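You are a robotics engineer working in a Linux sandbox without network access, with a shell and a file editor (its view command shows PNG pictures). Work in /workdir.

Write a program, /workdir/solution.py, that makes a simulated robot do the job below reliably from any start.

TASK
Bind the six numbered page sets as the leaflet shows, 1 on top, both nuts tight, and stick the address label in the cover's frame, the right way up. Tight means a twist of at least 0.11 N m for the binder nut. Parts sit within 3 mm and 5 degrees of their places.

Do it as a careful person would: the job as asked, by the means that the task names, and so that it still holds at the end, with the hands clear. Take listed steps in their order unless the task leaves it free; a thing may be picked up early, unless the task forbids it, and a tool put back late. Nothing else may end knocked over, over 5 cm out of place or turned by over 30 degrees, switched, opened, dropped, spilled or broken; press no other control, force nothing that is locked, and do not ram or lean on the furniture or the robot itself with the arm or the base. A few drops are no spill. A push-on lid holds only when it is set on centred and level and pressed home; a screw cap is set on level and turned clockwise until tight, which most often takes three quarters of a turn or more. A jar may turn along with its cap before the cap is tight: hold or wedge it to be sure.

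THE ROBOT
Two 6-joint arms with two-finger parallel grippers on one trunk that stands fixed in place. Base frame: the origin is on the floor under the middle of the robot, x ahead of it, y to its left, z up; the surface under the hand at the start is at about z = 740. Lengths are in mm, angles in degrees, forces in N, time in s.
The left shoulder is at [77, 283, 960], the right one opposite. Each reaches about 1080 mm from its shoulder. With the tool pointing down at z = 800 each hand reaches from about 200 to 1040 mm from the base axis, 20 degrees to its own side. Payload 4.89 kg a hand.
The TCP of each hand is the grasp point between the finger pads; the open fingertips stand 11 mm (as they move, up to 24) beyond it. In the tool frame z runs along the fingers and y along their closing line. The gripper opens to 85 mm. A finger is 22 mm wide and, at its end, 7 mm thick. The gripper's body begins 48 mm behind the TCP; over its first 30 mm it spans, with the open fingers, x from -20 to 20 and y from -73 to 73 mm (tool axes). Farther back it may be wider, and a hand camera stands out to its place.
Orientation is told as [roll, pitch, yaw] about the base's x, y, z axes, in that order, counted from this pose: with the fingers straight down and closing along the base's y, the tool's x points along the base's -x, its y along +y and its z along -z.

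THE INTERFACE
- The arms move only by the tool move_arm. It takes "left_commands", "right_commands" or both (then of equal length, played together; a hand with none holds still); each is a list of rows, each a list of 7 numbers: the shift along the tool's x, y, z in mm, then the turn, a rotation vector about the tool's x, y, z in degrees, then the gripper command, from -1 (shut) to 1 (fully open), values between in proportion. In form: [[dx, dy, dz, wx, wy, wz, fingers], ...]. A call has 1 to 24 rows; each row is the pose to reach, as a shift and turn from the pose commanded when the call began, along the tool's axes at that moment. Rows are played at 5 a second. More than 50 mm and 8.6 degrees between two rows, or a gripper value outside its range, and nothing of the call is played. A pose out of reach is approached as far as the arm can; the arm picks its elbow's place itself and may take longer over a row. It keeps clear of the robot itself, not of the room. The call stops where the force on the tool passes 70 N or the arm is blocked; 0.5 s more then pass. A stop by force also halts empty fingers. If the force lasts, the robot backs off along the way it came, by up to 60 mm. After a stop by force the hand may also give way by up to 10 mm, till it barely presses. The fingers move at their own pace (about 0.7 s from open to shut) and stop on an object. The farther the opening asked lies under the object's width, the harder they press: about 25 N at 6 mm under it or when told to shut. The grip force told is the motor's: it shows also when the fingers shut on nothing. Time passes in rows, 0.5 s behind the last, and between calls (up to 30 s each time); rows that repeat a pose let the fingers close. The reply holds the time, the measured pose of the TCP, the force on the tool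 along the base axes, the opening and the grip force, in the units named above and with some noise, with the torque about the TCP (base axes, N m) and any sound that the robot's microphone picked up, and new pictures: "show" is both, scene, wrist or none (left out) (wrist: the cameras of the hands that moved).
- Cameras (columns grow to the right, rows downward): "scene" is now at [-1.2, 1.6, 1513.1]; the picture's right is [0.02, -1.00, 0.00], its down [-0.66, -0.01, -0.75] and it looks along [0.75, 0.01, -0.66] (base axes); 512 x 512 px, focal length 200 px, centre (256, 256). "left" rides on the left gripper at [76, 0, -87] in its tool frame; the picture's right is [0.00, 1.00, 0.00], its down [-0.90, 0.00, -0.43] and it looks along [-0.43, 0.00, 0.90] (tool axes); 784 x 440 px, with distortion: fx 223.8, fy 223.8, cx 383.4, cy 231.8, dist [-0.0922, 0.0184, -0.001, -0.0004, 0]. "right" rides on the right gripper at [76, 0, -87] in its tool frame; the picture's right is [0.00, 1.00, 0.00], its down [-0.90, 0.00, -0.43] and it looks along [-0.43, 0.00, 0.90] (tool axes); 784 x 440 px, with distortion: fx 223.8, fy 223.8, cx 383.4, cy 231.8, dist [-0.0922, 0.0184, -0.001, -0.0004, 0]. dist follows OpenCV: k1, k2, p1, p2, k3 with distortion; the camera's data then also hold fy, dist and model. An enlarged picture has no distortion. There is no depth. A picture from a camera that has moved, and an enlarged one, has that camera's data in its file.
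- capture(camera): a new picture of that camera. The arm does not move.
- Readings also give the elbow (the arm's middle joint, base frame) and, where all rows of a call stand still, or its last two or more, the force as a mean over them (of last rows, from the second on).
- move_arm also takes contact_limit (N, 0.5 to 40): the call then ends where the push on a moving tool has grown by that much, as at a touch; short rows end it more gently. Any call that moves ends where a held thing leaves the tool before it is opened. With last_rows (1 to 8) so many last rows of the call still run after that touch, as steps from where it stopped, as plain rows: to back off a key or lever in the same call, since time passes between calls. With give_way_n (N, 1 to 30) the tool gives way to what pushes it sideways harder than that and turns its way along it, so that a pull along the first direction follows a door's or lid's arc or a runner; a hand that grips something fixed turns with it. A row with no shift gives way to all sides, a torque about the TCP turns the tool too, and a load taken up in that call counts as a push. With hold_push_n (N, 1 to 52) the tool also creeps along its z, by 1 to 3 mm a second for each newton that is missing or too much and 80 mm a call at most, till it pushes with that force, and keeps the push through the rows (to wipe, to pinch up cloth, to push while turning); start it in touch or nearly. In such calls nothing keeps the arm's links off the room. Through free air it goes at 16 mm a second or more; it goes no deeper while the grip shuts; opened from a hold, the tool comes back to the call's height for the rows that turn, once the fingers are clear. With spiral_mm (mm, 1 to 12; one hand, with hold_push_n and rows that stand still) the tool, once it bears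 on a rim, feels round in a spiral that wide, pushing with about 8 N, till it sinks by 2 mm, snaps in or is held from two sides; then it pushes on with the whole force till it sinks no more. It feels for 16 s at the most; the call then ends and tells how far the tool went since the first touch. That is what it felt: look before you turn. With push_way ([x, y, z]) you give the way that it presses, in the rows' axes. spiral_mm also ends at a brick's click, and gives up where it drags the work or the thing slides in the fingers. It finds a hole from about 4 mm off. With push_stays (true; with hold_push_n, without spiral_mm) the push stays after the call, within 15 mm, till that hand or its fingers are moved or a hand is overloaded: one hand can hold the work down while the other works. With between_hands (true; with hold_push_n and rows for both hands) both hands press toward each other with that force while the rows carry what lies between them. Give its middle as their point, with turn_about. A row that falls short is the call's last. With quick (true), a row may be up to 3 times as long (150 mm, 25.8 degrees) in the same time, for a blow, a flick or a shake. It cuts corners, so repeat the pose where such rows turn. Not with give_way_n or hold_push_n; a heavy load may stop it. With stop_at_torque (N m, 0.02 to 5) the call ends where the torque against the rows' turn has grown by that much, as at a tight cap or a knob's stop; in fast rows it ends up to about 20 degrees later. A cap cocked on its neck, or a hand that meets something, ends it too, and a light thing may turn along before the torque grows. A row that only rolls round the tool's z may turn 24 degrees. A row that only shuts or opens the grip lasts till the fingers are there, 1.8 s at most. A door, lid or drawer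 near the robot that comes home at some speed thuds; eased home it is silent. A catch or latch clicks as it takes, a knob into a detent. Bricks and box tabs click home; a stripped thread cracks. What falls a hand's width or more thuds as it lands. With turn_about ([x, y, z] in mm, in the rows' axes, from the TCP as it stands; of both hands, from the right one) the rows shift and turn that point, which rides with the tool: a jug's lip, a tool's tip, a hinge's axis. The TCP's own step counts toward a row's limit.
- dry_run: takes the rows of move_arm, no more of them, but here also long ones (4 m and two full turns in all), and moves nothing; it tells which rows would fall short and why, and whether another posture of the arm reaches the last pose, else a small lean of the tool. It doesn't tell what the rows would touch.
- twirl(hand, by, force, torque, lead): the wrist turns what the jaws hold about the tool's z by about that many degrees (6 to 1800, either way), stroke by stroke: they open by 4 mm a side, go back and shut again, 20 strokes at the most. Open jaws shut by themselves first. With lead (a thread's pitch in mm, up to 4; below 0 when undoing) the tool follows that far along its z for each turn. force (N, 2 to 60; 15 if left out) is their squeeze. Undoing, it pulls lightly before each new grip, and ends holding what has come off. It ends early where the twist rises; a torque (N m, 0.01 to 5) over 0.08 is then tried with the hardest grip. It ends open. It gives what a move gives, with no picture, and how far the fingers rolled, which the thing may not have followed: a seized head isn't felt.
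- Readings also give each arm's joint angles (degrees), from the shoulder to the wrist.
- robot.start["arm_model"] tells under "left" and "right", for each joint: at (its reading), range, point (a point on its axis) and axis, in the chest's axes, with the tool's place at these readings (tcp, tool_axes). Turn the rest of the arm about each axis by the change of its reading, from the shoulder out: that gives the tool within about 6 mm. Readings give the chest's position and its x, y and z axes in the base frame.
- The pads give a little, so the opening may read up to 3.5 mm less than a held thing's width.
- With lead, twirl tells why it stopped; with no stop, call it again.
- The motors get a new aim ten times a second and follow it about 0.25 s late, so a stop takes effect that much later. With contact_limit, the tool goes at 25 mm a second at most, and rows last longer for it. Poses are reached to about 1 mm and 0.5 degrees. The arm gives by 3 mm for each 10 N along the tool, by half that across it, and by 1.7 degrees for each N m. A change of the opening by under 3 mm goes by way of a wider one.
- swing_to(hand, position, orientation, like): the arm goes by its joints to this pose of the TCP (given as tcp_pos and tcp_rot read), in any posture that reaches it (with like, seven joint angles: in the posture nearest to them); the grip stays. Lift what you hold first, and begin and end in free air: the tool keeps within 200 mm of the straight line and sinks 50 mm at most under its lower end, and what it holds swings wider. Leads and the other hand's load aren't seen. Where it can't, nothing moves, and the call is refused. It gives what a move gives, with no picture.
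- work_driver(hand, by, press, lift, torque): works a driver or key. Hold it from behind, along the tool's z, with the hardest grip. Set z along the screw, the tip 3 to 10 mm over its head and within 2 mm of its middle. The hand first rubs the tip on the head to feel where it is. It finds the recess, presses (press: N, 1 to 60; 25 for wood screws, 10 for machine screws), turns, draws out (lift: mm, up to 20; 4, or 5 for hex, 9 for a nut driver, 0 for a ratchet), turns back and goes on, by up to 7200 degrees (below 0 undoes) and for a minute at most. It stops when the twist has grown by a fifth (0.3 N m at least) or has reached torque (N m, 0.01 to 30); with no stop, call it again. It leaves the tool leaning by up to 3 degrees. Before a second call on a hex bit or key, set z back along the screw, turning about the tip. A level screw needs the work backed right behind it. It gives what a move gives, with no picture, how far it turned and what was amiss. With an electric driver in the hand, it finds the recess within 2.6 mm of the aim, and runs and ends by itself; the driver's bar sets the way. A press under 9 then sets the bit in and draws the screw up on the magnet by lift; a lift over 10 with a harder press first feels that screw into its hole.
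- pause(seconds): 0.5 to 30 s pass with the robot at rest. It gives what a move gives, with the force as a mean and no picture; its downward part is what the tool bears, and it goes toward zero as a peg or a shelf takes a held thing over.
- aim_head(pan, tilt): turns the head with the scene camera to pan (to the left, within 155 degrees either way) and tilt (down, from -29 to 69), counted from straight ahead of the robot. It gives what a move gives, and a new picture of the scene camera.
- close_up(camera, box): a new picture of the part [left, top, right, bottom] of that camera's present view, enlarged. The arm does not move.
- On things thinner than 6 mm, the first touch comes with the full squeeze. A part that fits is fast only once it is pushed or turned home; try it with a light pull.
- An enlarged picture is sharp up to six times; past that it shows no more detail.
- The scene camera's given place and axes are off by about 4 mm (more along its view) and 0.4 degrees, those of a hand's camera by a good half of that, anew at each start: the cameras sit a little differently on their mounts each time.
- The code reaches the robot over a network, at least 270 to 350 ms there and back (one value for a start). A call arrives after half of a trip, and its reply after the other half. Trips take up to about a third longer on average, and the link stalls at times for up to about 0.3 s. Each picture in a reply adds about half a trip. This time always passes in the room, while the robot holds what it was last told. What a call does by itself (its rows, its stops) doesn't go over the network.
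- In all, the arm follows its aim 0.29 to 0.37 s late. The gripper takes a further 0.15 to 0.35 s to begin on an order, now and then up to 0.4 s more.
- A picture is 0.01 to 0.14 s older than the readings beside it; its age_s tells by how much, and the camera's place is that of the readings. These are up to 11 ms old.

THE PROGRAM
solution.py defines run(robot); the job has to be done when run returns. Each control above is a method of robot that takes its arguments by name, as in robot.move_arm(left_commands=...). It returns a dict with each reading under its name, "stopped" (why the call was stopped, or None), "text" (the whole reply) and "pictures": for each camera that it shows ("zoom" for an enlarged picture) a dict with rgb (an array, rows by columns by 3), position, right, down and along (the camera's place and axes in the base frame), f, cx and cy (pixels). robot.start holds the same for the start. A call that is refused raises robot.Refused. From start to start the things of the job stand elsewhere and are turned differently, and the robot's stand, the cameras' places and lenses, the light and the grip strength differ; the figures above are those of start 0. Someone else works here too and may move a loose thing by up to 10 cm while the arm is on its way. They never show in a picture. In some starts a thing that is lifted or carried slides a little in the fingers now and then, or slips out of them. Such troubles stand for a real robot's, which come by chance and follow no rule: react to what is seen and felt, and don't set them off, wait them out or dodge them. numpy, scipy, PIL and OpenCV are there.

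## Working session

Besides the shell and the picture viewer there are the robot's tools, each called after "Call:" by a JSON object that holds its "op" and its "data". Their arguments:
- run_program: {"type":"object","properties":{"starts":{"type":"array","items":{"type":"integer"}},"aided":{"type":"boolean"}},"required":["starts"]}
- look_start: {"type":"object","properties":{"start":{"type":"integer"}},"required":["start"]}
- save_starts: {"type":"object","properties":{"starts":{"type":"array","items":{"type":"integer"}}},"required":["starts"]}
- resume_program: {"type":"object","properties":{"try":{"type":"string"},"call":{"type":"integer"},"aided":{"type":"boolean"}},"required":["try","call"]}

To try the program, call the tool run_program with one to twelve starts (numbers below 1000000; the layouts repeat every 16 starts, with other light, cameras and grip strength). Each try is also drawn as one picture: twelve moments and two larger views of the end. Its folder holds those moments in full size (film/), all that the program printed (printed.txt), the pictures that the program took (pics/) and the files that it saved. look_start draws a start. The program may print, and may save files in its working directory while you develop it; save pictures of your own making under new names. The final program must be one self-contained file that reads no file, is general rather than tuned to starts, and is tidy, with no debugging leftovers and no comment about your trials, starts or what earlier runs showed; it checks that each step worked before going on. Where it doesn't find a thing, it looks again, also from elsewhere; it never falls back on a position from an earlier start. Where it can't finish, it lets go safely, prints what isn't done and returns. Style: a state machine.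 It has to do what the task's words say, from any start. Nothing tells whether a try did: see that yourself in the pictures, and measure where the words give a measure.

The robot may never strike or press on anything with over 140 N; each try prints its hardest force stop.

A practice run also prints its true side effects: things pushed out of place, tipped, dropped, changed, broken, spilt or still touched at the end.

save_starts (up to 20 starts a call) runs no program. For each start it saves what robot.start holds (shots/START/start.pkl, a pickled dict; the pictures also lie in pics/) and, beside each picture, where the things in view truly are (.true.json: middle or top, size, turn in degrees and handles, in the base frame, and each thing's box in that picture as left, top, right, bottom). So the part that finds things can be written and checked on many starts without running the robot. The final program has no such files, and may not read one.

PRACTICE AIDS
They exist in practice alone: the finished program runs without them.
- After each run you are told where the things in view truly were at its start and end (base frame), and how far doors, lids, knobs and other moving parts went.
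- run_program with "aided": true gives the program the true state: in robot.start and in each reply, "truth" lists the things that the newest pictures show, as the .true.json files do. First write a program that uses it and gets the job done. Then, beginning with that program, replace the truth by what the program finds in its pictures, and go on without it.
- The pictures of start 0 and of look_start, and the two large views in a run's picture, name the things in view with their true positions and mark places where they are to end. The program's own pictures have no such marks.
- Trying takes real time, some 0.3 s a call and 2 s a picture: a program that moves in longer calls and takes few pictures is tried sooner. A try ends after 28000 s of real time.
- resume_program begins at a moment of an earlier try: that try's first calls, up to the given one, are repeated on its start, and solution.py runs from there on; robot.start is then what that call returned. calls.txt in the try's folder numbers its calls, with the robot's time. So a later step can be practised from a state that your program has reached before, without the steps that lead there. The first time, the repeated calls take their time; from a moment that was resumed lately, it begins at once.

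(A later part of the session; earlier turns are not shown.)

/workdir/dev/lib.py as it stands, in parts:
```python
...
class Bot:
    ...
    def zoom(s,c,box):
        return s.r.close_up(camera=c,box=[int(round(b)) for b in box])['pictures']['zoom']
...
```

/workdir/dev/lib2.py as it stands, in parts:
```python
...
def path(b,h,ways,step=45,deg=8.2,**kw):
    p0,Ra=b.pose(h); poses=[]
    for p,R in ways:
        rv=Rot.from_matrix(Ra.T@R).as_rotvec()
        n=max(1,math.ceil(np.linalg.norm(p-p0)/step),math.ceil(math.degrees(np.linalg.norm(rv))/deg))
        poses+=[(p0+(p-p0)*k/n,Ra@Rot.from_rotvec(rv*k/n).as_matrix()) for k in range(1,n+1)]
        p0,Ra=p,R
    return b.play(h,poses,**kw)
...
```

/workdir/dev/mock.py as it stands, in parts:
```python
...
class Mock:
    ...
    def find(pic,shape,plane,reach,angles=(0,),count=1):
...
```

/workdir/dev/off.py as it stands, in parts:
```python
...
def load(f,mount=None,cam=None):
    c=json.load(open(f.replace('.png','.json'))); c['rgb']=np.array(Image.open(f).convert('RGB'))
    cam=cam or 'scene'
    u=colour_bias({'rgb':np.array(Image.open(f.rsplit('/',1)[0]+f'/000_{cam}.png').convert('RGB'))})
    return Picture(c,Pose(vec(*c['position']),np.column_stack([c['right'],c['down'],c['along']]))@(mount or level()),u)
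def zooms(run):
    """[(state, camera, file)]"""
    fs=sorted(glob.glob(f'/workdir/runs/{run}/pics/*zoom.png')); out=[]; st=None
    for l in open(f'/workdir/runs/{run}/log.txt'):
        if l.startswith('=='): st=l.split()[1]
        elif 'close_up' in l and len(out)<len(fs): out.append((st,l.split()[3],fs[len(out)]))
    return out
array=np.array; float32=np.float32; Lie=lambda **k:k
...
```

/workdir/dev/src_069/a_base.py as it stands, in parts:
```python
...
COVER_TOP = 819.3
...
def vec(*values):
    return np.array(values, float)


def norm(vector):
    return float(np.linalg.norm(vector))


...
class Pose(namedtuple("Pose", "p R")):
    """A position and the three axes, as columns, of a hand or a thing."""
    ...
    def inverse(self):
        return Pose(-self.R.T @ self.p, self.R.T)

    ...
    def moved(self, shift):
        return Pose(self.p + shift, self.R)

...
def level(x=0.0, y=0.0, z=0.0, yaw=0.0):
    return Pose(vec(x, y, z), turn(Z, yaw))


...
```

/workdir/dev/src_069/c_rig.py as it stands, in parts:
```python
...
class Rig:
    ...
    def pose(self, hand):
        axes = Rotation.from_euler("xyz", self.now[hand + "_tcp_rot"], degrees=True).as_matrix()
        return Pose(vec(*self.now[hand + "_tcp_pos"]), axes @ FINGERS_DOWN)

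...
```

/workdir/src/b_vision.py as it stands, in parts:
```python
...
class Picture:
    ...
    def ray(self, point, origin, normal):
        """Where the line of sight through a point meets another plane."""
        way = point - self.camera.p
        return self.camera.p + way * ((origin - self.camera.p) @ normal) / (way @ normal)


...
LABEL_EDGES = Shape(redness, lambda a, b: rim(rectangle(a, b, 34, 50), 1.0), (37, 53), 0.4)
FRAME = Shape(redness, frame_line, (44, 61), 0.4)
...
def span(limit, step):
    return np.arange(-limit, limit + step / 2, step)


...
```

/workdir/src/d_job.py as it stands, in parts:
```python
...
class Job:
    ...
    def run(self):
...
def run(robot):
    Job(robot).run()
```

View /workdir/dev/l295.png

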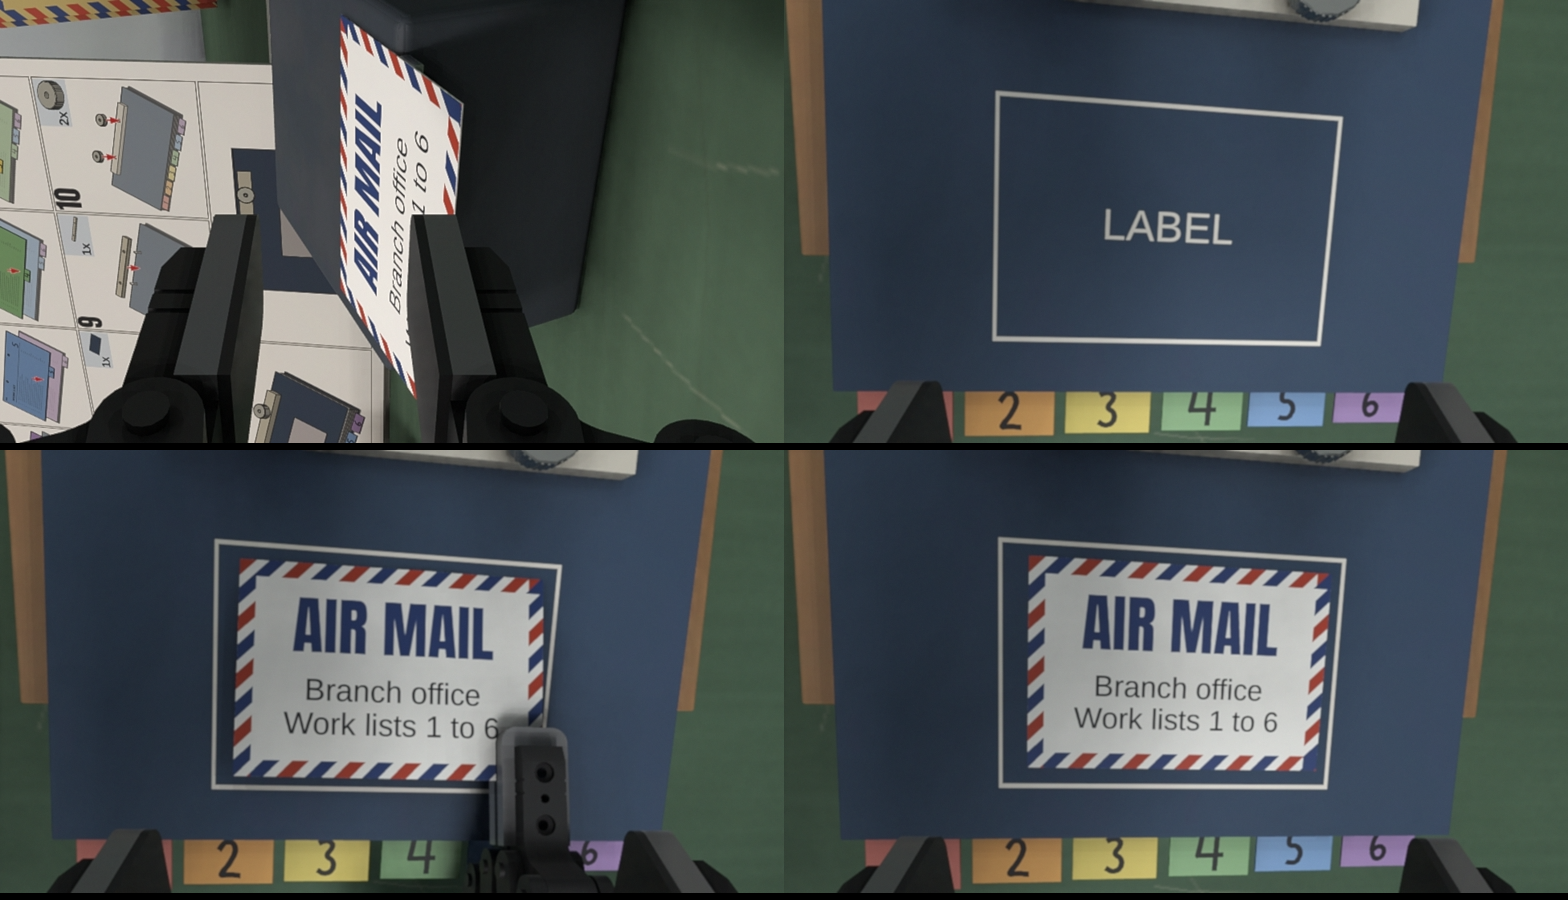

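```bash
cd /workdir; cat > dev/endcheck.py <<'EOF'
import sys; sys.path.insert(0,'/workdir/dev')
exec(open('/workdir/dev/off.py').read())
import os
from multiprocessing import Pool
cv2.setNumThreads(1)
def centre_on(pic,z):
    d=pic.camera.R@vec((392-pic.centre[0])/pic.focal,(220-pic.centre[1])/pic.focal,1)
    return pic.camera.p+d*(z-pic.camera.p[2])/d[2]
def one(run):
    fs=sorted(glob.glob(run+'/pics/*zoom.png'),key=lambda f:int(os.path.basename(f).split('_')[0]))
    pic=load(fs[-1],cam='left')
    g=level(*centre_on(pic,COVER_TOP))
    fr=find(pic,FRAME,g,30,span(3,0.5))[0]
    fr=max([find(pic,FRAME,Pose(pic.ray(fr.pose.p,vec(0,0,COVER_TOP+dz),Z),fr.pose.R),4,span(0.5,0.25))[0] for dz in range(-12,13,2)],key=lambda h:h.score)
    if fr.score<0.5: return run[-12:]+' no frame',None
    lb=find(pic,LABEL_EDGES,fr.pose.moved(0.3*Z),4.5,span(2,0.25))[0]
    d=fr.pose.inverse()@lb.pose
    return '%s frame %.2f label %.2f %s |%.2f| yaw %.1f'%(run[-12:],fr.score,lb.score,d.p[:2],norm(d.p[:2]),d.yaw),d.p[:2]
runs=sorted(sum([glob.glob(f'/workdir/runs/{r}_start*') for r in sys.argv[1:]],[]))
with Pool(4) as p: res=p.map(one,runs)
for t,_ in res: print(t)
a=np.array([d for _,d in res if d is not None]); print(a.mean(0),a.std(0),len(a))
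EOF
time python dev/endcheck.py 052 059 069 081
```

```text
052_start250 no frame
052_start251 frame 0.98 label 0.76 [0.51 0.16] |0.53| yaw 0.0
052_start252 frame 0.98 label 0.71 [-0.17 -0.33] |0.37| yaw 1.0
052_start253 frame 1.00 label 0.74 [ 1.21 -0.33] |1.26| yaw 0.8
052_start254 frame 0.92 label 0.72 [0.94 0.21] |0.97| yaw -0.0
052_start255 frame 0.98 label 0.74 [ 1.1  -1.08] |1.54| yaw -0.5
052_start256 frame 0.98 label 0.74 [ 0.3  -0.66] |0.73| yaw 0.8
052_start257 no frame
052_start258 frame 1.00 label 0.74 [ 0.09 -0.54] |0.55| yaw -0.5
052_start259 frame 0.97 label 0.75 [ 0.49 -1.08] |1.19| yaw 0.5
052_start260 frame 0.98 label 0.73 [-0.26 -0.8 ] |0.85| yaw 0.0
052_start261 frame 0.95 label 0.69 [-1.23  0.87] |1.50| yaw -0.5
059_start262 frame 0.95 label 0.74 [ 0.47 -0.93] |1.04| yaw -0.0
059_start263 no frame
059_start264 frame 0.98 label 0.74 [ 1.15 -0.38] |1.21| yaw 0.0
059_start265 frame 0.95 label 0.75 [ 0.47 -0.79] |0.92| yaw 0.0
059_start266 frame 0.98 label 0.73 [ 0.19 -0.84] |0.87| yaw 0.8
059_start267 frame 0.96 label 0.72 [-0.16 -0.59] |0.61| yaw 0.0
059_start268 frame 0.98 label 0.74 [ 1.19 -0.48] |1.28| yaw -0.0
059_start269 frame 0.92 label 0.72 [-1.05 -0.12] |1.06| yaw 0.8
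059_start270 no frame
059_start271 frame 0.96 label 0.74 [-0.31 -0.9 ] |0.95| yaw -0.0
059_start272 frame 0.97 label 0.75 [0.71 0.05] |0.71| yaw -0.0
059_start273 frame 0.98 label 0.74 [-0.48 -0.38] |0.61| yaw 0.5
069_start278 frame 0.97 label 0.74 [ 0.84 -0.93] |1.25| yaw -0.8
069_start279 frame 0.98 label 0.74 [-1.21  0.39] |1.27| yaw -0.0
069_start280 frame 1.00 label 0.74 [ 0.75 -0.35] |0.83| yaw 0.0
069_start281 frame 0.96 label 0.73 [ 1.24 -0.65] |1.40| yaw 0.8
069_start282 frame 0.99 label 0.75 [ 1.12 -0.71] |1.32| yaw 0.0
069_start283 frame 0.98 label 0.74 [ 0.88 -0.05] |0.88| yaw -0.0
069_start284 frame 0.91 label 0.71 [ 0.26 -0.66] |0.71| yaw 0.5
069_start285 frame 0.96 label 0.72 [0.67 0.28] |0.73| yaw 0.8
069_start286 frame 0.96 label 0.69 [ 0.43 -1.03] |1.11| yaw 0.0
069_start287 frame 0.97 label 0.75 [ 0.38 -0.3 ] |0.49| yaw -1.0
069_start288 no frame
069_start289 frame 0.92 label 0.75 [-1.13  0.44] |1.21| yaw 0.0
081_start290 frame 0.93 label 0.74 [ 0.43 -0.83] |0.93| yaw -0.0
081_start291 frame 0.97 label 0.70 [-0.21  0.99] |1.01| yaw -0.0
081_start292 frame 0.98 label 0.74 [ 1.1 -0.5] |1.20| yaw -0.0
081_start293 frame 1.00 label 0.72 [-0.16  0.79] |0.80| yaw 1.0
081_start294 frame 0.97 label 0.74 [-0.56 -0.77] |0.95| yaw 0.5
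081_start295 frame 0.99 label 0.74 [ 0.83 -2.16] |2.31| yaw -0.0
081_start296 frame 1.00 label 0.73 [ 0.32 -0.57] |0.65| yaw 0.8
081_start297 frame 0.95 label 0.74 [-0.9 -0.2] |0.93| yaw -0.0
081_start298 frame 1.00 label 0.75 [0.73 0.31] |0.80| yaw -0.0
081_start299 frame 0.96 label 0.73 [-0.92  0.21] |0.95| yaw 0.0
081_start300 frame 0.98 label 0.74 [-0.61  0.64] |0.88| yaw 0.0
081_start301 frame 0.99 label 0.75 [ 0.81 -0.64] |1.04| yaw -0.0
[ 0.24 -0.36] [0.73 0.61] 43
real	0m11.643s
user	0m21.874s
sys	0m0.559s
```

```bash
cd /workdir; cmp solution.py dev/final_081.py && echo same; grep -n -i "open(\|pickle\|truth\|NOTE\|debug\|imwrite\|\.save(\|start [0-9]\|trial" solution.py; grep -n "print(" solution.py
```

```text
same
902:                print(f"{state.__name__}: {setback}")
905:        print("Not done: " + ", ".join(undone) if undone else "The binder is bound and labelled.")
930:            print("The part has slipped out of the fingers.")
1787:            print("The label is stuck off the frame's middle.")
```

Call:
{"op": "run_program", "data": {"starts": [302,303,304,305,306,307,308,309,310,311,312,313]}}

```text
start 302: the program ran to its end; ended at 1321 s after 652 calls; force stops 0; side effects: none; picture: runs/082_start302/film.png
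truly, at the start (base frame, mm): red page set middle [805.0, 190.0, 839.0], turned -90.0 degrees; orange page set middle [907.0, 190.0, 851.0], turned -90.0 degrees; yellow page set middle [737.0, 190.0, 831.0], turned -90.0 degrees; green page set middle [873.0, 190.0, 847.0], turned -90.0 degrees; blue page set middle [771.0, 190.0, 835.0], turned -90.0 degrees; purple page set middle [839.0, 190.0, 843.0], turned -90.0 degrees; front cover middle [941.0, 190.0, 846.0], turned -90.0 degrees; address label middle [724.0, -498.0, 815.0], turned -78.0 degrees; clamp bar middle [945.0, -340.0, 744.0], turned 67.0 degrees; binder nut middle [702.0, -345.0, 746.0], turned 89.0 degrees; binder nut middle [806.0, -264.0, 746.0], turned -93.0 degrees; label feeder middle [771.0, -488.0, 777.0], turned -78.0 degrees; post binder middle [860.0, -100.0, 818.0], turned -90.0 degrees
truly, at the end (base frame, mm): red page set middle [852.0, -99.0, 816.0], turned -90.0 degrees; orange page set middle [852.0, -99.0, 814.0], turned -90.0 degrees; yellow page set middle [852.0, -99.0, 811.0], turned -90.0 degrees; green page set middle [852.0, -100.0, 809.0], turned -90.0 degrees; blue page set middle [852.0, -100.0, 807.0], turned -90.0 degrees; purple page set middle [852.0, -100.0, 804.0], turned -90.0 degrees; front cover middle [861.0, -100.0, 818.0], turned -90.0 degrees; address label middle [846.0, -100.0, 819.0], turned -90.0 degrees; clamp bar middle [924.0, -99.0, 824.0], turned 90.0 degrees; binder nut middle [923.0, -139.0, 834.0], turned 30.0 degrees; binder nut middle [923.0, -59.0, 834.0], turned 156.0 degrees
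The binder is bound and labelled.

start 303: the program ran to its end; ended at 1253 s after 643 calls; force stops 0; side effects: none; picture: runs/082_start303/film.png
truly, at the start (base frame, mm): red page set middle [755.0, 190.0, 839.0], turned -90.0 degrees; orange page set middle [857.0, 190.0, 851.0], turned -90.0 degrees; yellow page set middle [687.0, 190.0, 831.0], turned -90.0 degrees; green page set middle [823.0, 190.0, 847.0], turned -90.0 degrees; blue page set middle [721.0, 190.0, 835.0], turned -90.0 degrees; purple page set middle [789.0, 190.0, 843.0], turned -90.0 degrees; front cover middle [891.0, 190.0, 846.0], turned -90.0 degrees; address label middle [846.0, -418.0, 815.0], turned -75.0 degrees; clamp bar middle [707.0, -574.0, 744.0], turned -107.0 degrees; binder nut middle [771.0, -440.0, 746.0], turned -177.0 degrees; binder nut middle [771.0, -379.0, 746.0], turned 120.0 degrees; post binder middle [810.0, -100.0, 818.0], turned -90.0 degrees; label feeder middle [894.0, -405.0, 777.0], turned -75.0 degrees
truly, at the end (base frame, mm): red page set middle [800.0, -99.0, 816.0], turned -91.0 degrees; orange page set middle [801.0, -101.0, 814.0], turned -91.0 degrees; yellow page set middle [801.0, -101.0, 811.0], turned -91.0 degrees; green page set middle [801.0, -101.0, 809.0], turned -91.0 degrees; blue page set middle [801.0, -100.0, 807.0], turned -91.0 degrees; purple page set middle [801.0, -100.0, 804.0], turned -91.0 degrees; front cover middle [810.0, -101.0, 818.0], turned -91.0 degrees; address label middle [794.0, -101.0, 819.0], turned -92.0 degrees; clamp bar middle [871.0, -102.0, 824.0], turned -91.0 degrees; binder nut middle [872.0, -61.0, 834.0], turned 106.0 degrees; binder nut middle [871.0, -141.0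, 834.0], turned 41.0 degrees
The binder is bound and labelled.

start 304: the program ran to its end; ended at 1365 s after 712 calls; force stops 0; side effects: none; picture: runs/082_start304/film.png
truly, at the start (base frame, mm): red page set middle [755.0, 290.0, 839.0], turned -90.0 degrees; orange page set middle [857.0, 290.0, 851.0], turned -90.0 degrees; yellow page set middle [687.0, 290.0, 831.0], turned -90.0 degrees; green page set middle [823.0, 290.0, 847.0], turned -90.0 degrees; blue page set middle [721.0, 290.0, 835.0], turned -90.0 degrees; purple page set middle [789.0, 290.0, 843.0], turned -90.0 degrees; front cover middle [891.0, 290.0, 846.0], turned -90.0 degrees; address label middle [882.0, -410.0, 815.0], turned -88.0 degrees; clamp bar middle [695.0, -38.0, 744.0], turned -96.0 degrees; binder nut middle [956.0, -254.0, 746.0], turned -116.0 degrees; binder nut middle [714.0, -234.0, 746.0], turned 123.0 degrees; post binder middle [810.0, 0.0, 818.0], turned -90.0 degrees
truly, at the end (base frame, mm): red page set middle [801.0, 0.0, 816.0], turned -91.0 degrees; orange page set middle [801.0, 1.0, 814.0], turned -91.0 degrees; yellow page set middle [801.0, 0.0, 811.0], turned -91.0 degrees; green page set middle [801.0, -1.0, 809.0], turned -91.0 degrees; blue page set middle [801.0, -1.0, 807.0], turned -91.0 degrees; purple page set middle [801.0, 0.0, 804.0], turned -91.0 degrees; front cover middle [810.0, -1.0, 818.0], turned -91.0 degrees; address label middle [793.0, -1.0, 819.0], turned -91.0 degrees; clamp bar middle [871.0, -2.0, 824.0], turned -92.0 degrees; binder nut middle [871.0, -41.0, 834.0], turned -177.0 degrees; binder nut middle [872.0, 39.0, 834.0], turned 63.0 degrees
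The binder is bound and labelled.

start 305: the program ran to its end; ended at 1339 s after 664 calls; force stops 0; side effects: none; picture: runs/082_start305/film.png
truly, at the start (base frame, mm): red page set middle [805.0, 390.0, 839.0], turned -90.0 degrees; orange page set middle [907.0, 390.0, 851.0], turned -90.0 degrees; yellow page set middle [737.0, 390.0, 831.0], turned -90.0 degrees; green page set middle [873.0, 390.0, 847.0], turned -90.0 degrees; blue page set middle [771.0, 390.0, 835.0], turned -90.0 degrees; purple page set middle [839.0, 390.0, 843.0], turned -90.0 degrees; front cover middle [941.0, 390.0, 846.0], turned -90.0 degrees; address label middle [835.0, -320.0, 815.0], turned -69.0 degrees; clamp bar middle [1001.0, 57.0, 744.0], turned 109.0 degrees; binder nut middle [751.0, -171.0, 746.0], turned -49.0 degrees; binder nut middle [740.0, -16.0, 746.0], turned -126.0 degrees; post binder middle [860.0, 100.0, 818.0], turned -90.0 degrees; label feeder middle [881.0, -302.0, 777.0], turned -69.0 degrees
truly, at the end (base frame, mm): red page set middle [852.0, 101.0, 816.0], turned -90.0 degrees; orange page set middle [853.0, 102.0, 814.0], turned -90.0 degrees; yellow page set middle [853.0, 102.0, 811.0], turned -90.0 degrees; green page set middle [853.0, 101.0, 809.0], turned -90.0 degrees; blue page set middle [852.0, 101.0, 807.0], turned -90.0 degrees; purple page set middle [853.0, 100.0, 804.0], turned -90.0 degrees; front cover middle [861.0, 101.0, 818.0], turned -90.0 degrees; address label middle [846.0, 100.0, 819.0], turned -90.0 degrees; clamp bar middle [923.0, 101.0, 824.0], turned 90.0 degrees; binder nut middle [924.0, 60.0, 834.0], turned -131.0 degrees; binder nut middle [924.0, 140.0, 834.0],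 turned 141.0 degrees
pick_sheet: stopped in row 8 (left hand): the held thing left the tool; the commanded pose is now the measured one
The part has slipped out of the fingers.
The binder is bound and labelled.

start 306: the program ran to its end; ended at 1302 s after 644 calls; force stops 0; side effects: none; picture: runs/082_start306/film.png
truly, at the start (base frame, mm): red page set middle [755.0, 340.0, 839.0], turned -90.0 degrees; orange page set middle [857.0, 340.0, 851.0], turned -90.0 degrees; yellow page set middle [687.0, 340.0, 831.0], turned -90.0 degrees; green page set middle [823.0, 340.0, 847.0], turned -90.0 degrees; blue page set middle [721.0, 340.0, 835.0], turned -90.0 degrees; purple page set middle [789.0, 340.0, 843.0], turned -90.0 degrees; front cover middle [891.0, 340.0, 846.0], turned -90.0 degrees; address label middle [855.0, -332.0, 815.0], turned -94.0 degrees; clamp bar middle [688.0, 8.0, 744.0], turned -98.0 degrees; binder nut middle [933.0, -111.0, 746.0], turned -97.0 degrees; binder nut middle [792.0, -148.0, 746.0], turned 69.0 degrees; post binder middle [810.0, 50.0, 818.0], turned -90.0 degrees
truly, at the end (base frame, mm): red page set middle [803.0, 50.0, 816.0], turned -90.0 degrees; orange page set middle [803.0, 51.0, 814.0], turned -90.0 degrees; yellow page set middle [803.0, 50.0, 811.0], turned -90.0 degrees; green page set middle [803.0, 50.0, 809.0], turned -90.0 degrees; blue page set middle [802.0, 51.0, 807.0], turned -90.0 degrees; purple page set middle [802.0, 51.0, 804.0], turned -90.0 degrees; front cover middle [811.0, 50.0, 818.0], turned -90.0 degrees; address label middle [796.0, 50.0, 819.0], turned -90.0 degrees; clamp bar middle [873.0, 50.0, 824.0], turned -90.0 degrees; binder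 nut middle [874.0, 90.0, 834.0], turned 140.0 degrees; binder nut middle [874.0, 10.0, 834.0], turned 5.0 degrees
The binder is bound and labelled.

start 307: the program ran to its end; ended at 1182 s after 607 calls; force stops 0; side effects: none; picture: runs/082_start307/film.png
truly, at the start (base frame, mm): red page set middle [755.0, 290.0, 839.0], turned -90.0 degrees; orange page set middle [857.0, 290.0, 851.0], turned -90.0 degrees; yellow page set middle [687.0, 290.0, 831.0], turned -90.0 degrees; green page set middle [823.0, 290.0, 847.0], turned -90.0 degrees; blue page set middle [721.0, 290.0, 835.0], turned -90.0 degrees; purple page set middle [789.0, 290.0, 843.0], turned -90.0 degrees; front cover middle [891.0, 290.0, 846.0], turned -90.0 degrees; address label middle [869.0, -389.0, 815.0], turned -84.0 degrees; clamp bar middle [921.0, -261.0, 744.0], turned -22.0 degrees; binder nut middle [721.0, -178.0, 746.0], turned 172.0 degrees; binder nut middle [788.0, -243.0, 746.0], turned 129.0 degrees; post binder middle [810.0, 0.0, 818.0], turned -90.0 degrees
truly, at the end (base frame, mm): red page set middle [803.0, 0.0, 816.0], turned -90.0 degrees; orange page set middle [803.0, 0.0, 814.0], turned -90.0 degrees; yellow page set middle [803.0, -1.0, 811.0], turned -90.0 degrees; green page set middle [803.0, -1.0, 809.0], turned -90.0 degrees; blue page set middle [803.0, -1.0, 807.0], turned -90.0 degrees; purple page set middle [802.0, 0.0, 804.0], turned -90.0 degrees; front cover middle [812.0, -1.0, 818.0], turned -90.0 degrees; address label middle [797.0, -2.0, 819.0], turned -91.0 degrees; clamp bar middle [873.0, 1.0, 824.0], turned 90.0 degrees; binder nut middle [874.0, 40.0, 834.0], turned 109.0 degrees; binder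 nut middle [873.0, -40.0, 834.0], turned 65.0 degrees
The binder is bound and labelled.

start 308: the program ran to its end; ended at 1388 s after 693 calls; force stops 0; side effects: none; picture: runs/082_start308/film.png
truly, at the start (base frame, mm): red page set middle [755.0, 290.0, 839.0], turned -90.0 degrees; orange page set middle [857.0, 290.0, 851.0], turned -90.0 degrees; yellow page set middle [687.0, 290.0, 831.0], turned -90.0 degrees; green page set middle [823.0, 290.0, 847.0], turned -90.0 degrees; blue page set middle [721.0, 290.0, 835.0], turned -90.0 degrees; purple page set middle [789.0, 290.0, 843.0], turned -90.0 degrees; front cover middle [891.0, 290.0, 846.0], turned -90.0 degrees; address label middle [872.0, -302.0, 815.0], turned -59.0 degrees; clamp bar middle [772.0, -367.0, 744.0], turned -105.0 degrees; binder nut middle [679.0, -270.0, 746.0], turned 58.0 degrees; binder nut middle [678.0, -109.0, 746.0], turned 84.0 degrees; post binder middle [810.0, 0.0, 818.0], turned -90.0 degrees
truly, at the end (base frame, mm): red page set middle [802.0, 0.0, 816.0], turned -90.0 degrees; orange page set middle [802.0, 0.0, 814.0], turned -90.0 degrees; yellow page set middle [803.0, 1.0, 811.0], turned -90.0 degrees; green page set middle [802.0, 2.0, 809.0], turned -91.0 degrees; blue page set middle [803.0, 1.0, 807.0], turned -90.0 degrees; purple page set middle [803.0, 1.0, 804.0], turned -90.0 degrees; front cover middle [811.0, 1.0, 818.0], turned -90.0 degrees; address label middle [795.0, 1.0, 819.0], turned -90.0 degrees; clamp bar middle [873.0, 0.0, 824.0], turned -90.0 degrees; binder nut middle [873.0, -39.0, 834.0], turned -21.0 degrees; binder nut middle [874.0, 41.0, 834.0], turned 25.0 degrees
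pick_sheet: stopped in row 8 (left hand): the held thing left the tool; the commanded pose is now the measured one
The part has slipped out of the fingers.
set_nut: stopped in row 1 (right hand): the held thing left the tool; the commanded pose is now the measured one
The part has slipped out of the fingers.
The binder is bound and labelled.

start 309: the program ran to its end; ended at 1257 s after 617 calls; force stops 0; side effects: none; picture: runs/082_start309/film.png
truly, at the start (base frame, mm): red page set middle [755.0, 290.0, 839.0], turned -90.0 degrees; orange page set middle [857.0, 290.0, 851.0], turned -90.0 degrees; yellow page set middle [687.0, 290.0, 831.0], turned -90.0 degrees; green page set middle [823.0, 290.0, 847.0], turned -90.0 degrees; blue page set middle [721.0, 290.0, 835.0], turned -90.0 degrees; purple page set middle [789.0, 290.0, 843.0], turned -90.0 degrees; front cover middle [891.0, 290.0, 846.0], turned -90.0 degrees; address label middle [889.0, -350.0, 815.0], turned -112.0 degrees; clamp bar middle [840.0, -222.0, 744.0], turned -5.0 degrees; binder nut middle [714.0, -103.0, 746.0], turned -109.0 degrees; binder nut middle [653.0, -236.0, 746.0], turned 125.0 degrees; post binder middle [810.0, 0.0, 818.0], turned -90.0 degrees
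truly, at the end (base frame, mm): red page set middle [802.0, 1.0, 816.0], turned -91.0 degrees; orange page set middle [802.0, 1.0, 814.0], turned -91.0 degrees; yellow page set middle [802.0, 0.0, 811.0], turned -91.0 degrees; green page set middle [802.0, 0.0, 809.0], turned -91.0 degrees; blue page set middle [802.0, 0.0, 807.0], turned -91.0 degrees; purple page set middle [802.0, 0.0, 804.0], turned -91.0 degrees; front cover middle [810.0, 0.0, 818.0], turned -91.0 degrees; address label middle [794.0, 1.0, 819.0], turned -91.0 degrees; clamp bar middle [872.0, -1.0, 824.0], turned 90.0 degrees; binder nut middle [872.0, -41.0, 834.0], turned 153.0 degrees; binder nut middle [873.0, 39.0, 834.0], turned 58.0 degrees
The binder is bound and labelled.

start 310: the program ran to its end; ended at 1245 s after 622 calls; force stops 0; side effects: none; picture: runs/082_start310/film.png
truly, at the start (base frame, mm): red page set middle [755.0, 340.0, 839.0], turned -90.0 degrees; orange page set middle [857.0, 340.0, 851.0], turned -90.0 degrees; yellow page set middle [687.0, 340.0, 831.0], turned -90.0 degrees; green page set middle [823.0, 340.0, 847.0], turned -90.0 degrees; blue page set middle [721.0, 340.0, 835.0], turned -90.0 degrees; purple page set middle [789.0, 340.0, 843.0], turned -90.0 degrees; front cover middle [891.0, 340.0, 846.0], turned -90.0 degrees; address label middle [810.0, -345.0, 815.0], turned -94.0 degrees; clamp bar middle [864.0, -174.0, 744.0], turned 7.0 degrees; binder nut middle [826.0, -108.0, 746.0], turned -107.0 degrees; binder nut middle [849.0, -242.0, 746.0], turned -44.0 degrees; post binder middle [810.0, 50.0, 818.0], turned -90.0 degrees
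truly, at the end (base frame, mm): red page set middle [800.0, 50.0, 816.0], turned -91.0 degrees; orange page set middle [801.0, 50.0, 814.0], turned -91.0 degrees; yellow page set middle [801.0, 50.0, 811.0], turned -91.0 degrees; green page set middle [801.0, 50.0, 809.0], turned -91.0 degrees; blue page set middle [801.0, 50.0, 807.0], turned -91.0 degrees; purple page set middle [801.0, 50.0, 804.0], turned -91.0 degrees; front cover middle [810.0, 50.0, 818.0], turned -91.0 degrees; address label middle [795.0, 50.0, 819.0], turned -91.0 degrees; clamp bar middle [872.0, 49.0, 824.0], turned -91.0 degrees; binder nut middle [872.0, 89.0, 834.0], turned 132.0 degrees; binder nut middle [871.0, 9.0, 834.0], turned -38.0 degrees
The binder is bound and labelled.

start 311: the program ran to its end; ended at 1442 s after 744 calls; force stops 0; side effects: none; picture: runs/082_start311/film.png
truly, at the start (base frame, mm): red page set middle [755.0, 340.0, 839.0], turned -90.0 degrees; orange page set middle [857.0, 340.0, 851.0], turned -90.0 degrees; yellow page set middle [687.0, 340.0, 831.0], turned -90.0 degrees; green page set middle [823.0, 340.0, 847.0], turned -90.0 degrees; blue page set middle [721.0, 340.0, 835.0], turned -90.0 degrees; purple page set middle [789.0, 340.0, 843.0], turned -90.0 degrees; front cover middle [891.0, 340.0, 846.0], turned -90.0 degrees; address label middle [771.0, -290.0, 815.0], turned -98.0 degrees; clamp bar middle [705.0, 33.0, 744.0], turned 58.0 degrees; binder nut middle [778.0, -123.0, 746.0], turned 94.0 degrees; binder nut middle [726.0, -78.0, 746.0], turned -35.0 degrees; post binder middle [810.0, 50.0, 818.0], turned -90.0 degrees
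truly, at the end (base frame, mm): red page set middle [803.0, 50.0, 816.0], turned -90.0 degrees; orange page set middle [803.0, 50.0, 814.0], turned -90.0 degrees; yellow page set middle [803.0, 51.0, 811.0], turned -90.0 degrees; green page set middle [803.0, 51.0, 809.0], turned -90.0 degrees; blue page set middle [803.0, 51.0, 807.0], turned -90.0 degrees; purple page set middle [803.0, 51.0, 804.0], turned -90.0 degrees; front cover middle [812.0, 50.0, 818.0], turned -90.0 degrees; address label middle [796.0, 50.0, 819.0], turned -90.0 degrees; clamp bar middle [873.0, 50.0, 824.0], turned 90.0 degrees; binder nut middle [874.0, 90.0, 834.0], turned 53.0 degrees; binder nut middle [874.0, 10.0, 834.0], turned -122.0 degrees
set_nut: the nut does not go over the post
The binder is bound and labelled.

start 312: the program ran to its end; ended at 1378 s after 683 calls; force stops 0; side effects: none; picture: runs/082_start312/film.png
truly, at the start (base frame, mm): red page set middle [755.0, 340.0, 839.0], turned -90.0 degrees; orange page set middle [857.0, 340.0, 851.0], turned -90.0 degrees; yellow page set middle [687.0, 340.0, 831.0], turned -90.0 degrees; green page set middle [823.0, 340.0, 847.0], turned -90.0 degrees; blue page set middle [721.0, 340.0, 835.0], turned -90.0 degrees; purple page set middle [789.0, 340.0, 843.0], turned -90.0 degrees; front cover middle [891.0, 340.0, 846.0], turned -90.0 degrees; address label middle [851.0, -256.0, 815.0], turned -104.0 degrees; clamp bar middle [682.0, -250.0, 744.0], turned -51.0 degrees; binder nut middle [889.0, -137.0, 746.0], turned -102.0 degrees; binder nut middle [722.0, -109.0, 746.0], turned 57.0 degrees; post binder middle [810.0, 50.0, 818.0], turned -90.0 degrees
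truly, at the end (base frame, mm): red page set middle [802.0, 51.0, 816.0], turned -90.0 degrees; orange page set middle [802.0, 49.0, 814.0], turned -90.0 degrees; yellow page set middle [803.0, 50.0, 811.0], turned -90.0 degrees; green page set middle [803.0, 51.0, 809.0], turned -90.0 degrees; blue page set middle [802.0, 51.0, 807.0], turned -90.0 degrees; purple page set middle [802.0, 51.0, 804.0], turned -90.0 degrees; front cover middle [811.0, 51.0, 818.0], turned -90.0 degrees; address label middle [794.0, 52.0, 819.0], turned -90.0 degrees; clamp bar middle [873.0, 50.0, 824.0], turned 90.0 degrees; binder nut middle [873.0, 90.0, 834.0], turned 126.0 degrees; binder nut middle [873.0, 10.0, 834.0], turned -27.0 degrees
set_nut: the nut sat badly in the fingers, and now lies on the cover
The binder is bound and labelled.

start 313: the program ran to its end; ended at 1264 s after 647 calls; force stops 0; side effects: none; picture: runs/082_start313/film.png
truly, at the start (base frame, mm): red page set middle [755.0, 290.0, 839.0], turned -90.0 degrees; orange page set middle [857.0, 290.0, 851.0], turned -90.0 degrees; yellow page set middle [687.0, 290.0, 831.0], turned -90.0 degrees; green page set middle [823.0, 290.0, 847.0], turned -90.0 degrees; blue page set middle [721.0, 290.0, 835.0], turned -90.0 degrees; purple page set middle [789.0, 290.0, 843.0], turned -90.0 degrees; front cover middle [891.0, 290.0, 846.0], turned -90.0 degrees; address label middle [874.0, -375.0, 815.0], turned -105.0 degrees; clamp bar middle [712.0, -232.0, 744.0], turned 72.0 degrees; binder nut middle [816.0, -231.0, 746.0], turned -80.0 degrees; binder nut middle [752.0, -391.0, 746.0], turned -8.0 degrees; post binder middle [810.0, 0.0, 818.0], turned -90.0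 degrees
truly, at the end (base frame, mm): red page set middle [802.0, -1.0, 816.0], turned -91.0 degrees; orange page set middle [802.0, 0.0, 814.0], turned -90.0 degrees; yellow page set middle [803.0, -1.0, 811.0], turned -91.0 degrees; green page set middle [802.0, -1.0, 809.0], turned -91.0 degrees; blue page set middle [802.0, -1.0, 807.0], turned -91.0 degrees; purple page set middle [802.0, 0.0, 804.0], turned -90.0 degrees; front cover middle [811.0, -1.0, 818.0], turned -91.0 degrees; address label middle [796.0, -1.0, 819.0], turned -90.0 degrees; clamp bar middle [872.0, -2.0, 824.0], turned 90.0 degrees; binder nut middle [873.0, 39.0, 834.0], turned -144.0 degrees; binder nut middle [873.0, -41.0, 834.0], turned -77.0 degrees
The binder is bound and labelled.
```

```bash
cd /workdir; cmp solution.py runs/082_start313/solution.py && echo same; python dev/endcheck.py 082; python -c "
from PIL import Image
import glob,os
W=Image.new('RGB',(1568,1332))
for i,r in enumerate(sorted(glob.glob('runs/08[12]_start*'))):
    f=sorted(glob.glob(r+'/pics/*zoom.png'),key=lambda f:int(os.path.basename(f).split('_')[0]))[-1]
    W.paste(Image.open(f).convert('RGB').resize((392,222)),((i%4)*392,(i//4)*222))
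W.save('dev/ends.png')"
```

```text
same
082_start302 frame 0.91 label 0.72 [0.76 0.2 ] |0.78| yaw 0.0
082_start303 frame 0.97 label 0.70 [-0.24 -0.29] |0.38| yaw -0.5
082_start304 frame 0.99 label 0.74 [-0.63 -0.48] |0.80| yaw -0.0
082_start305 frame 0.97 label 0.74 [ 0.63 -0.9 ] |1.10| yaw 0.0
082_start306 frame 0.98 label 0.75 [0.29 0.18] |0.34| yaw 0.0
082_start307 frame 1.00 label 0.74 [ 1.09 -1.01] |1.49| yaw -0.5
082_start308 frame 0.94 label 0.73 [-0.42 -0.06] |0.42| yaw -0.0
082_start309 frame 0.95 label 0.75 [0.33 0.39] |0.51| yaw -0.0
082_start310 frame 0.98 label 0.74 [0.7  0.08] |0.70| yaw -0.0
082_start311 frame 1.00 label 0.75 [-0.14  0.67] |0.69| yaw 0.0
082_start312 frame 0.97 label 0.75 [-0.67  0.59] |0.90| yaw 0.0
082_start313 frame 0.94 label 0.71 [ 0.79 -0.43] |0.90| yaw 0.5
[ 0.21 -0.09] [0.58 0.52] 12
```

View /workdir/dev/ends.png

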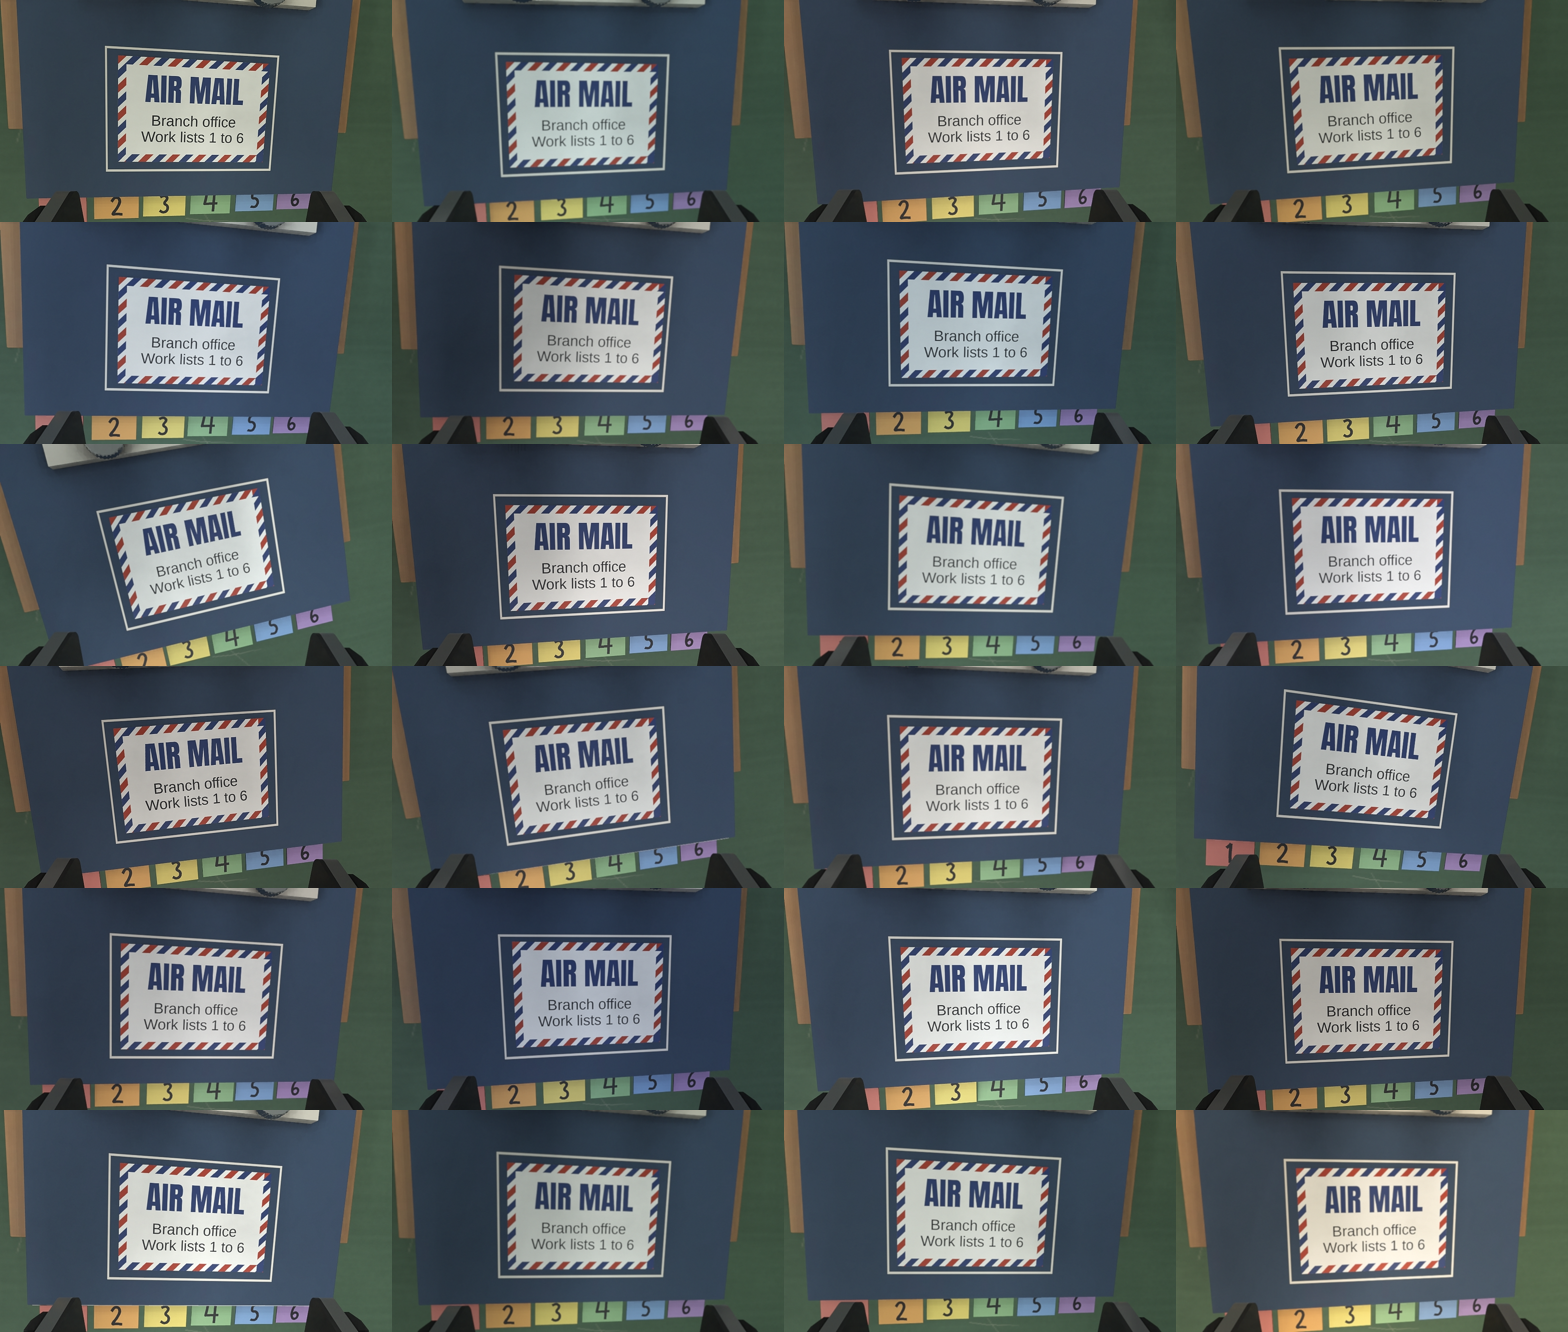

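View /workdir/runs/082_start308/film.png

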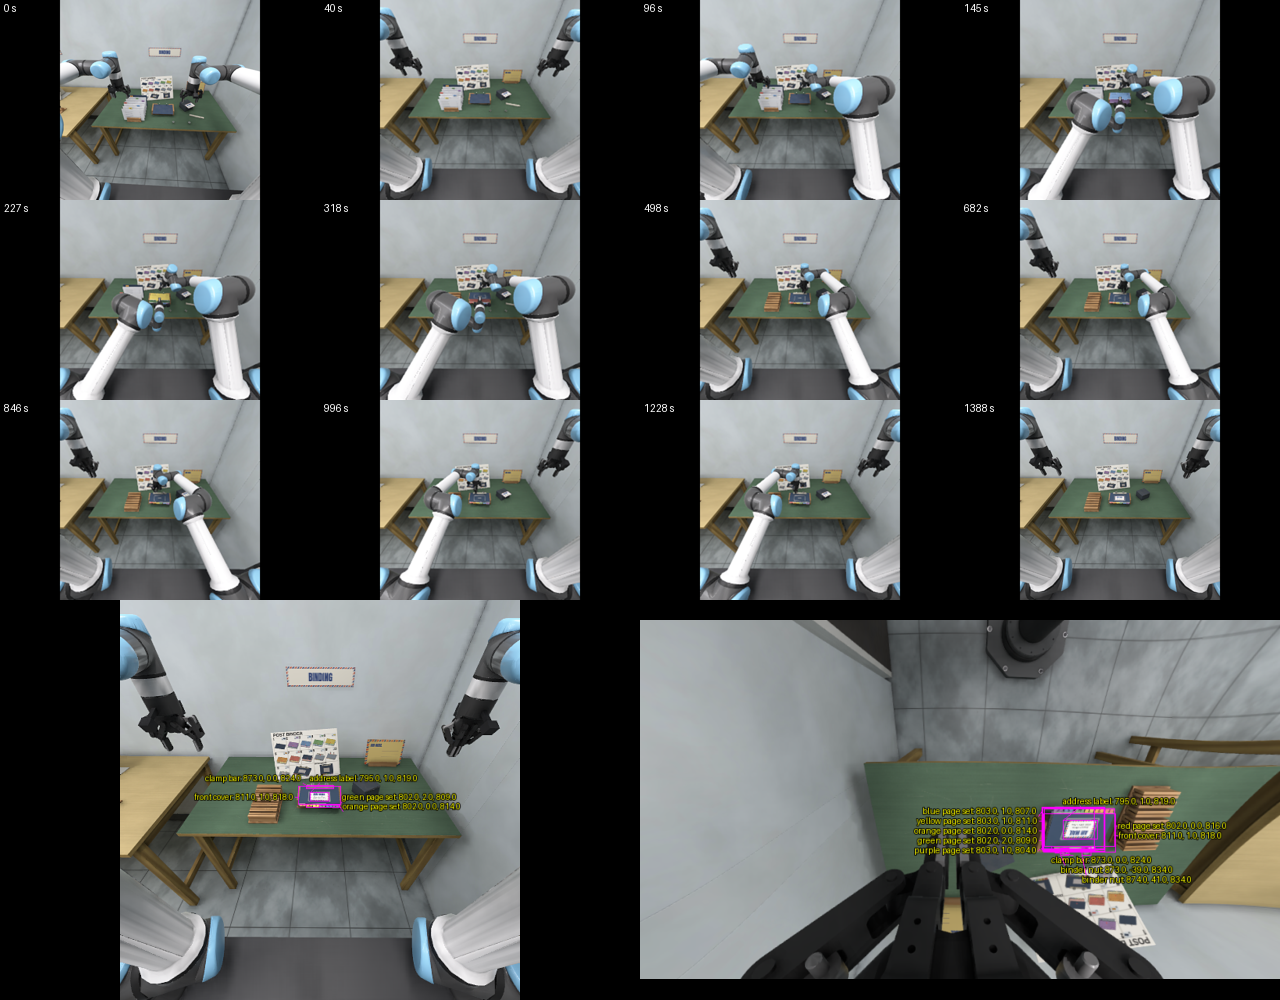

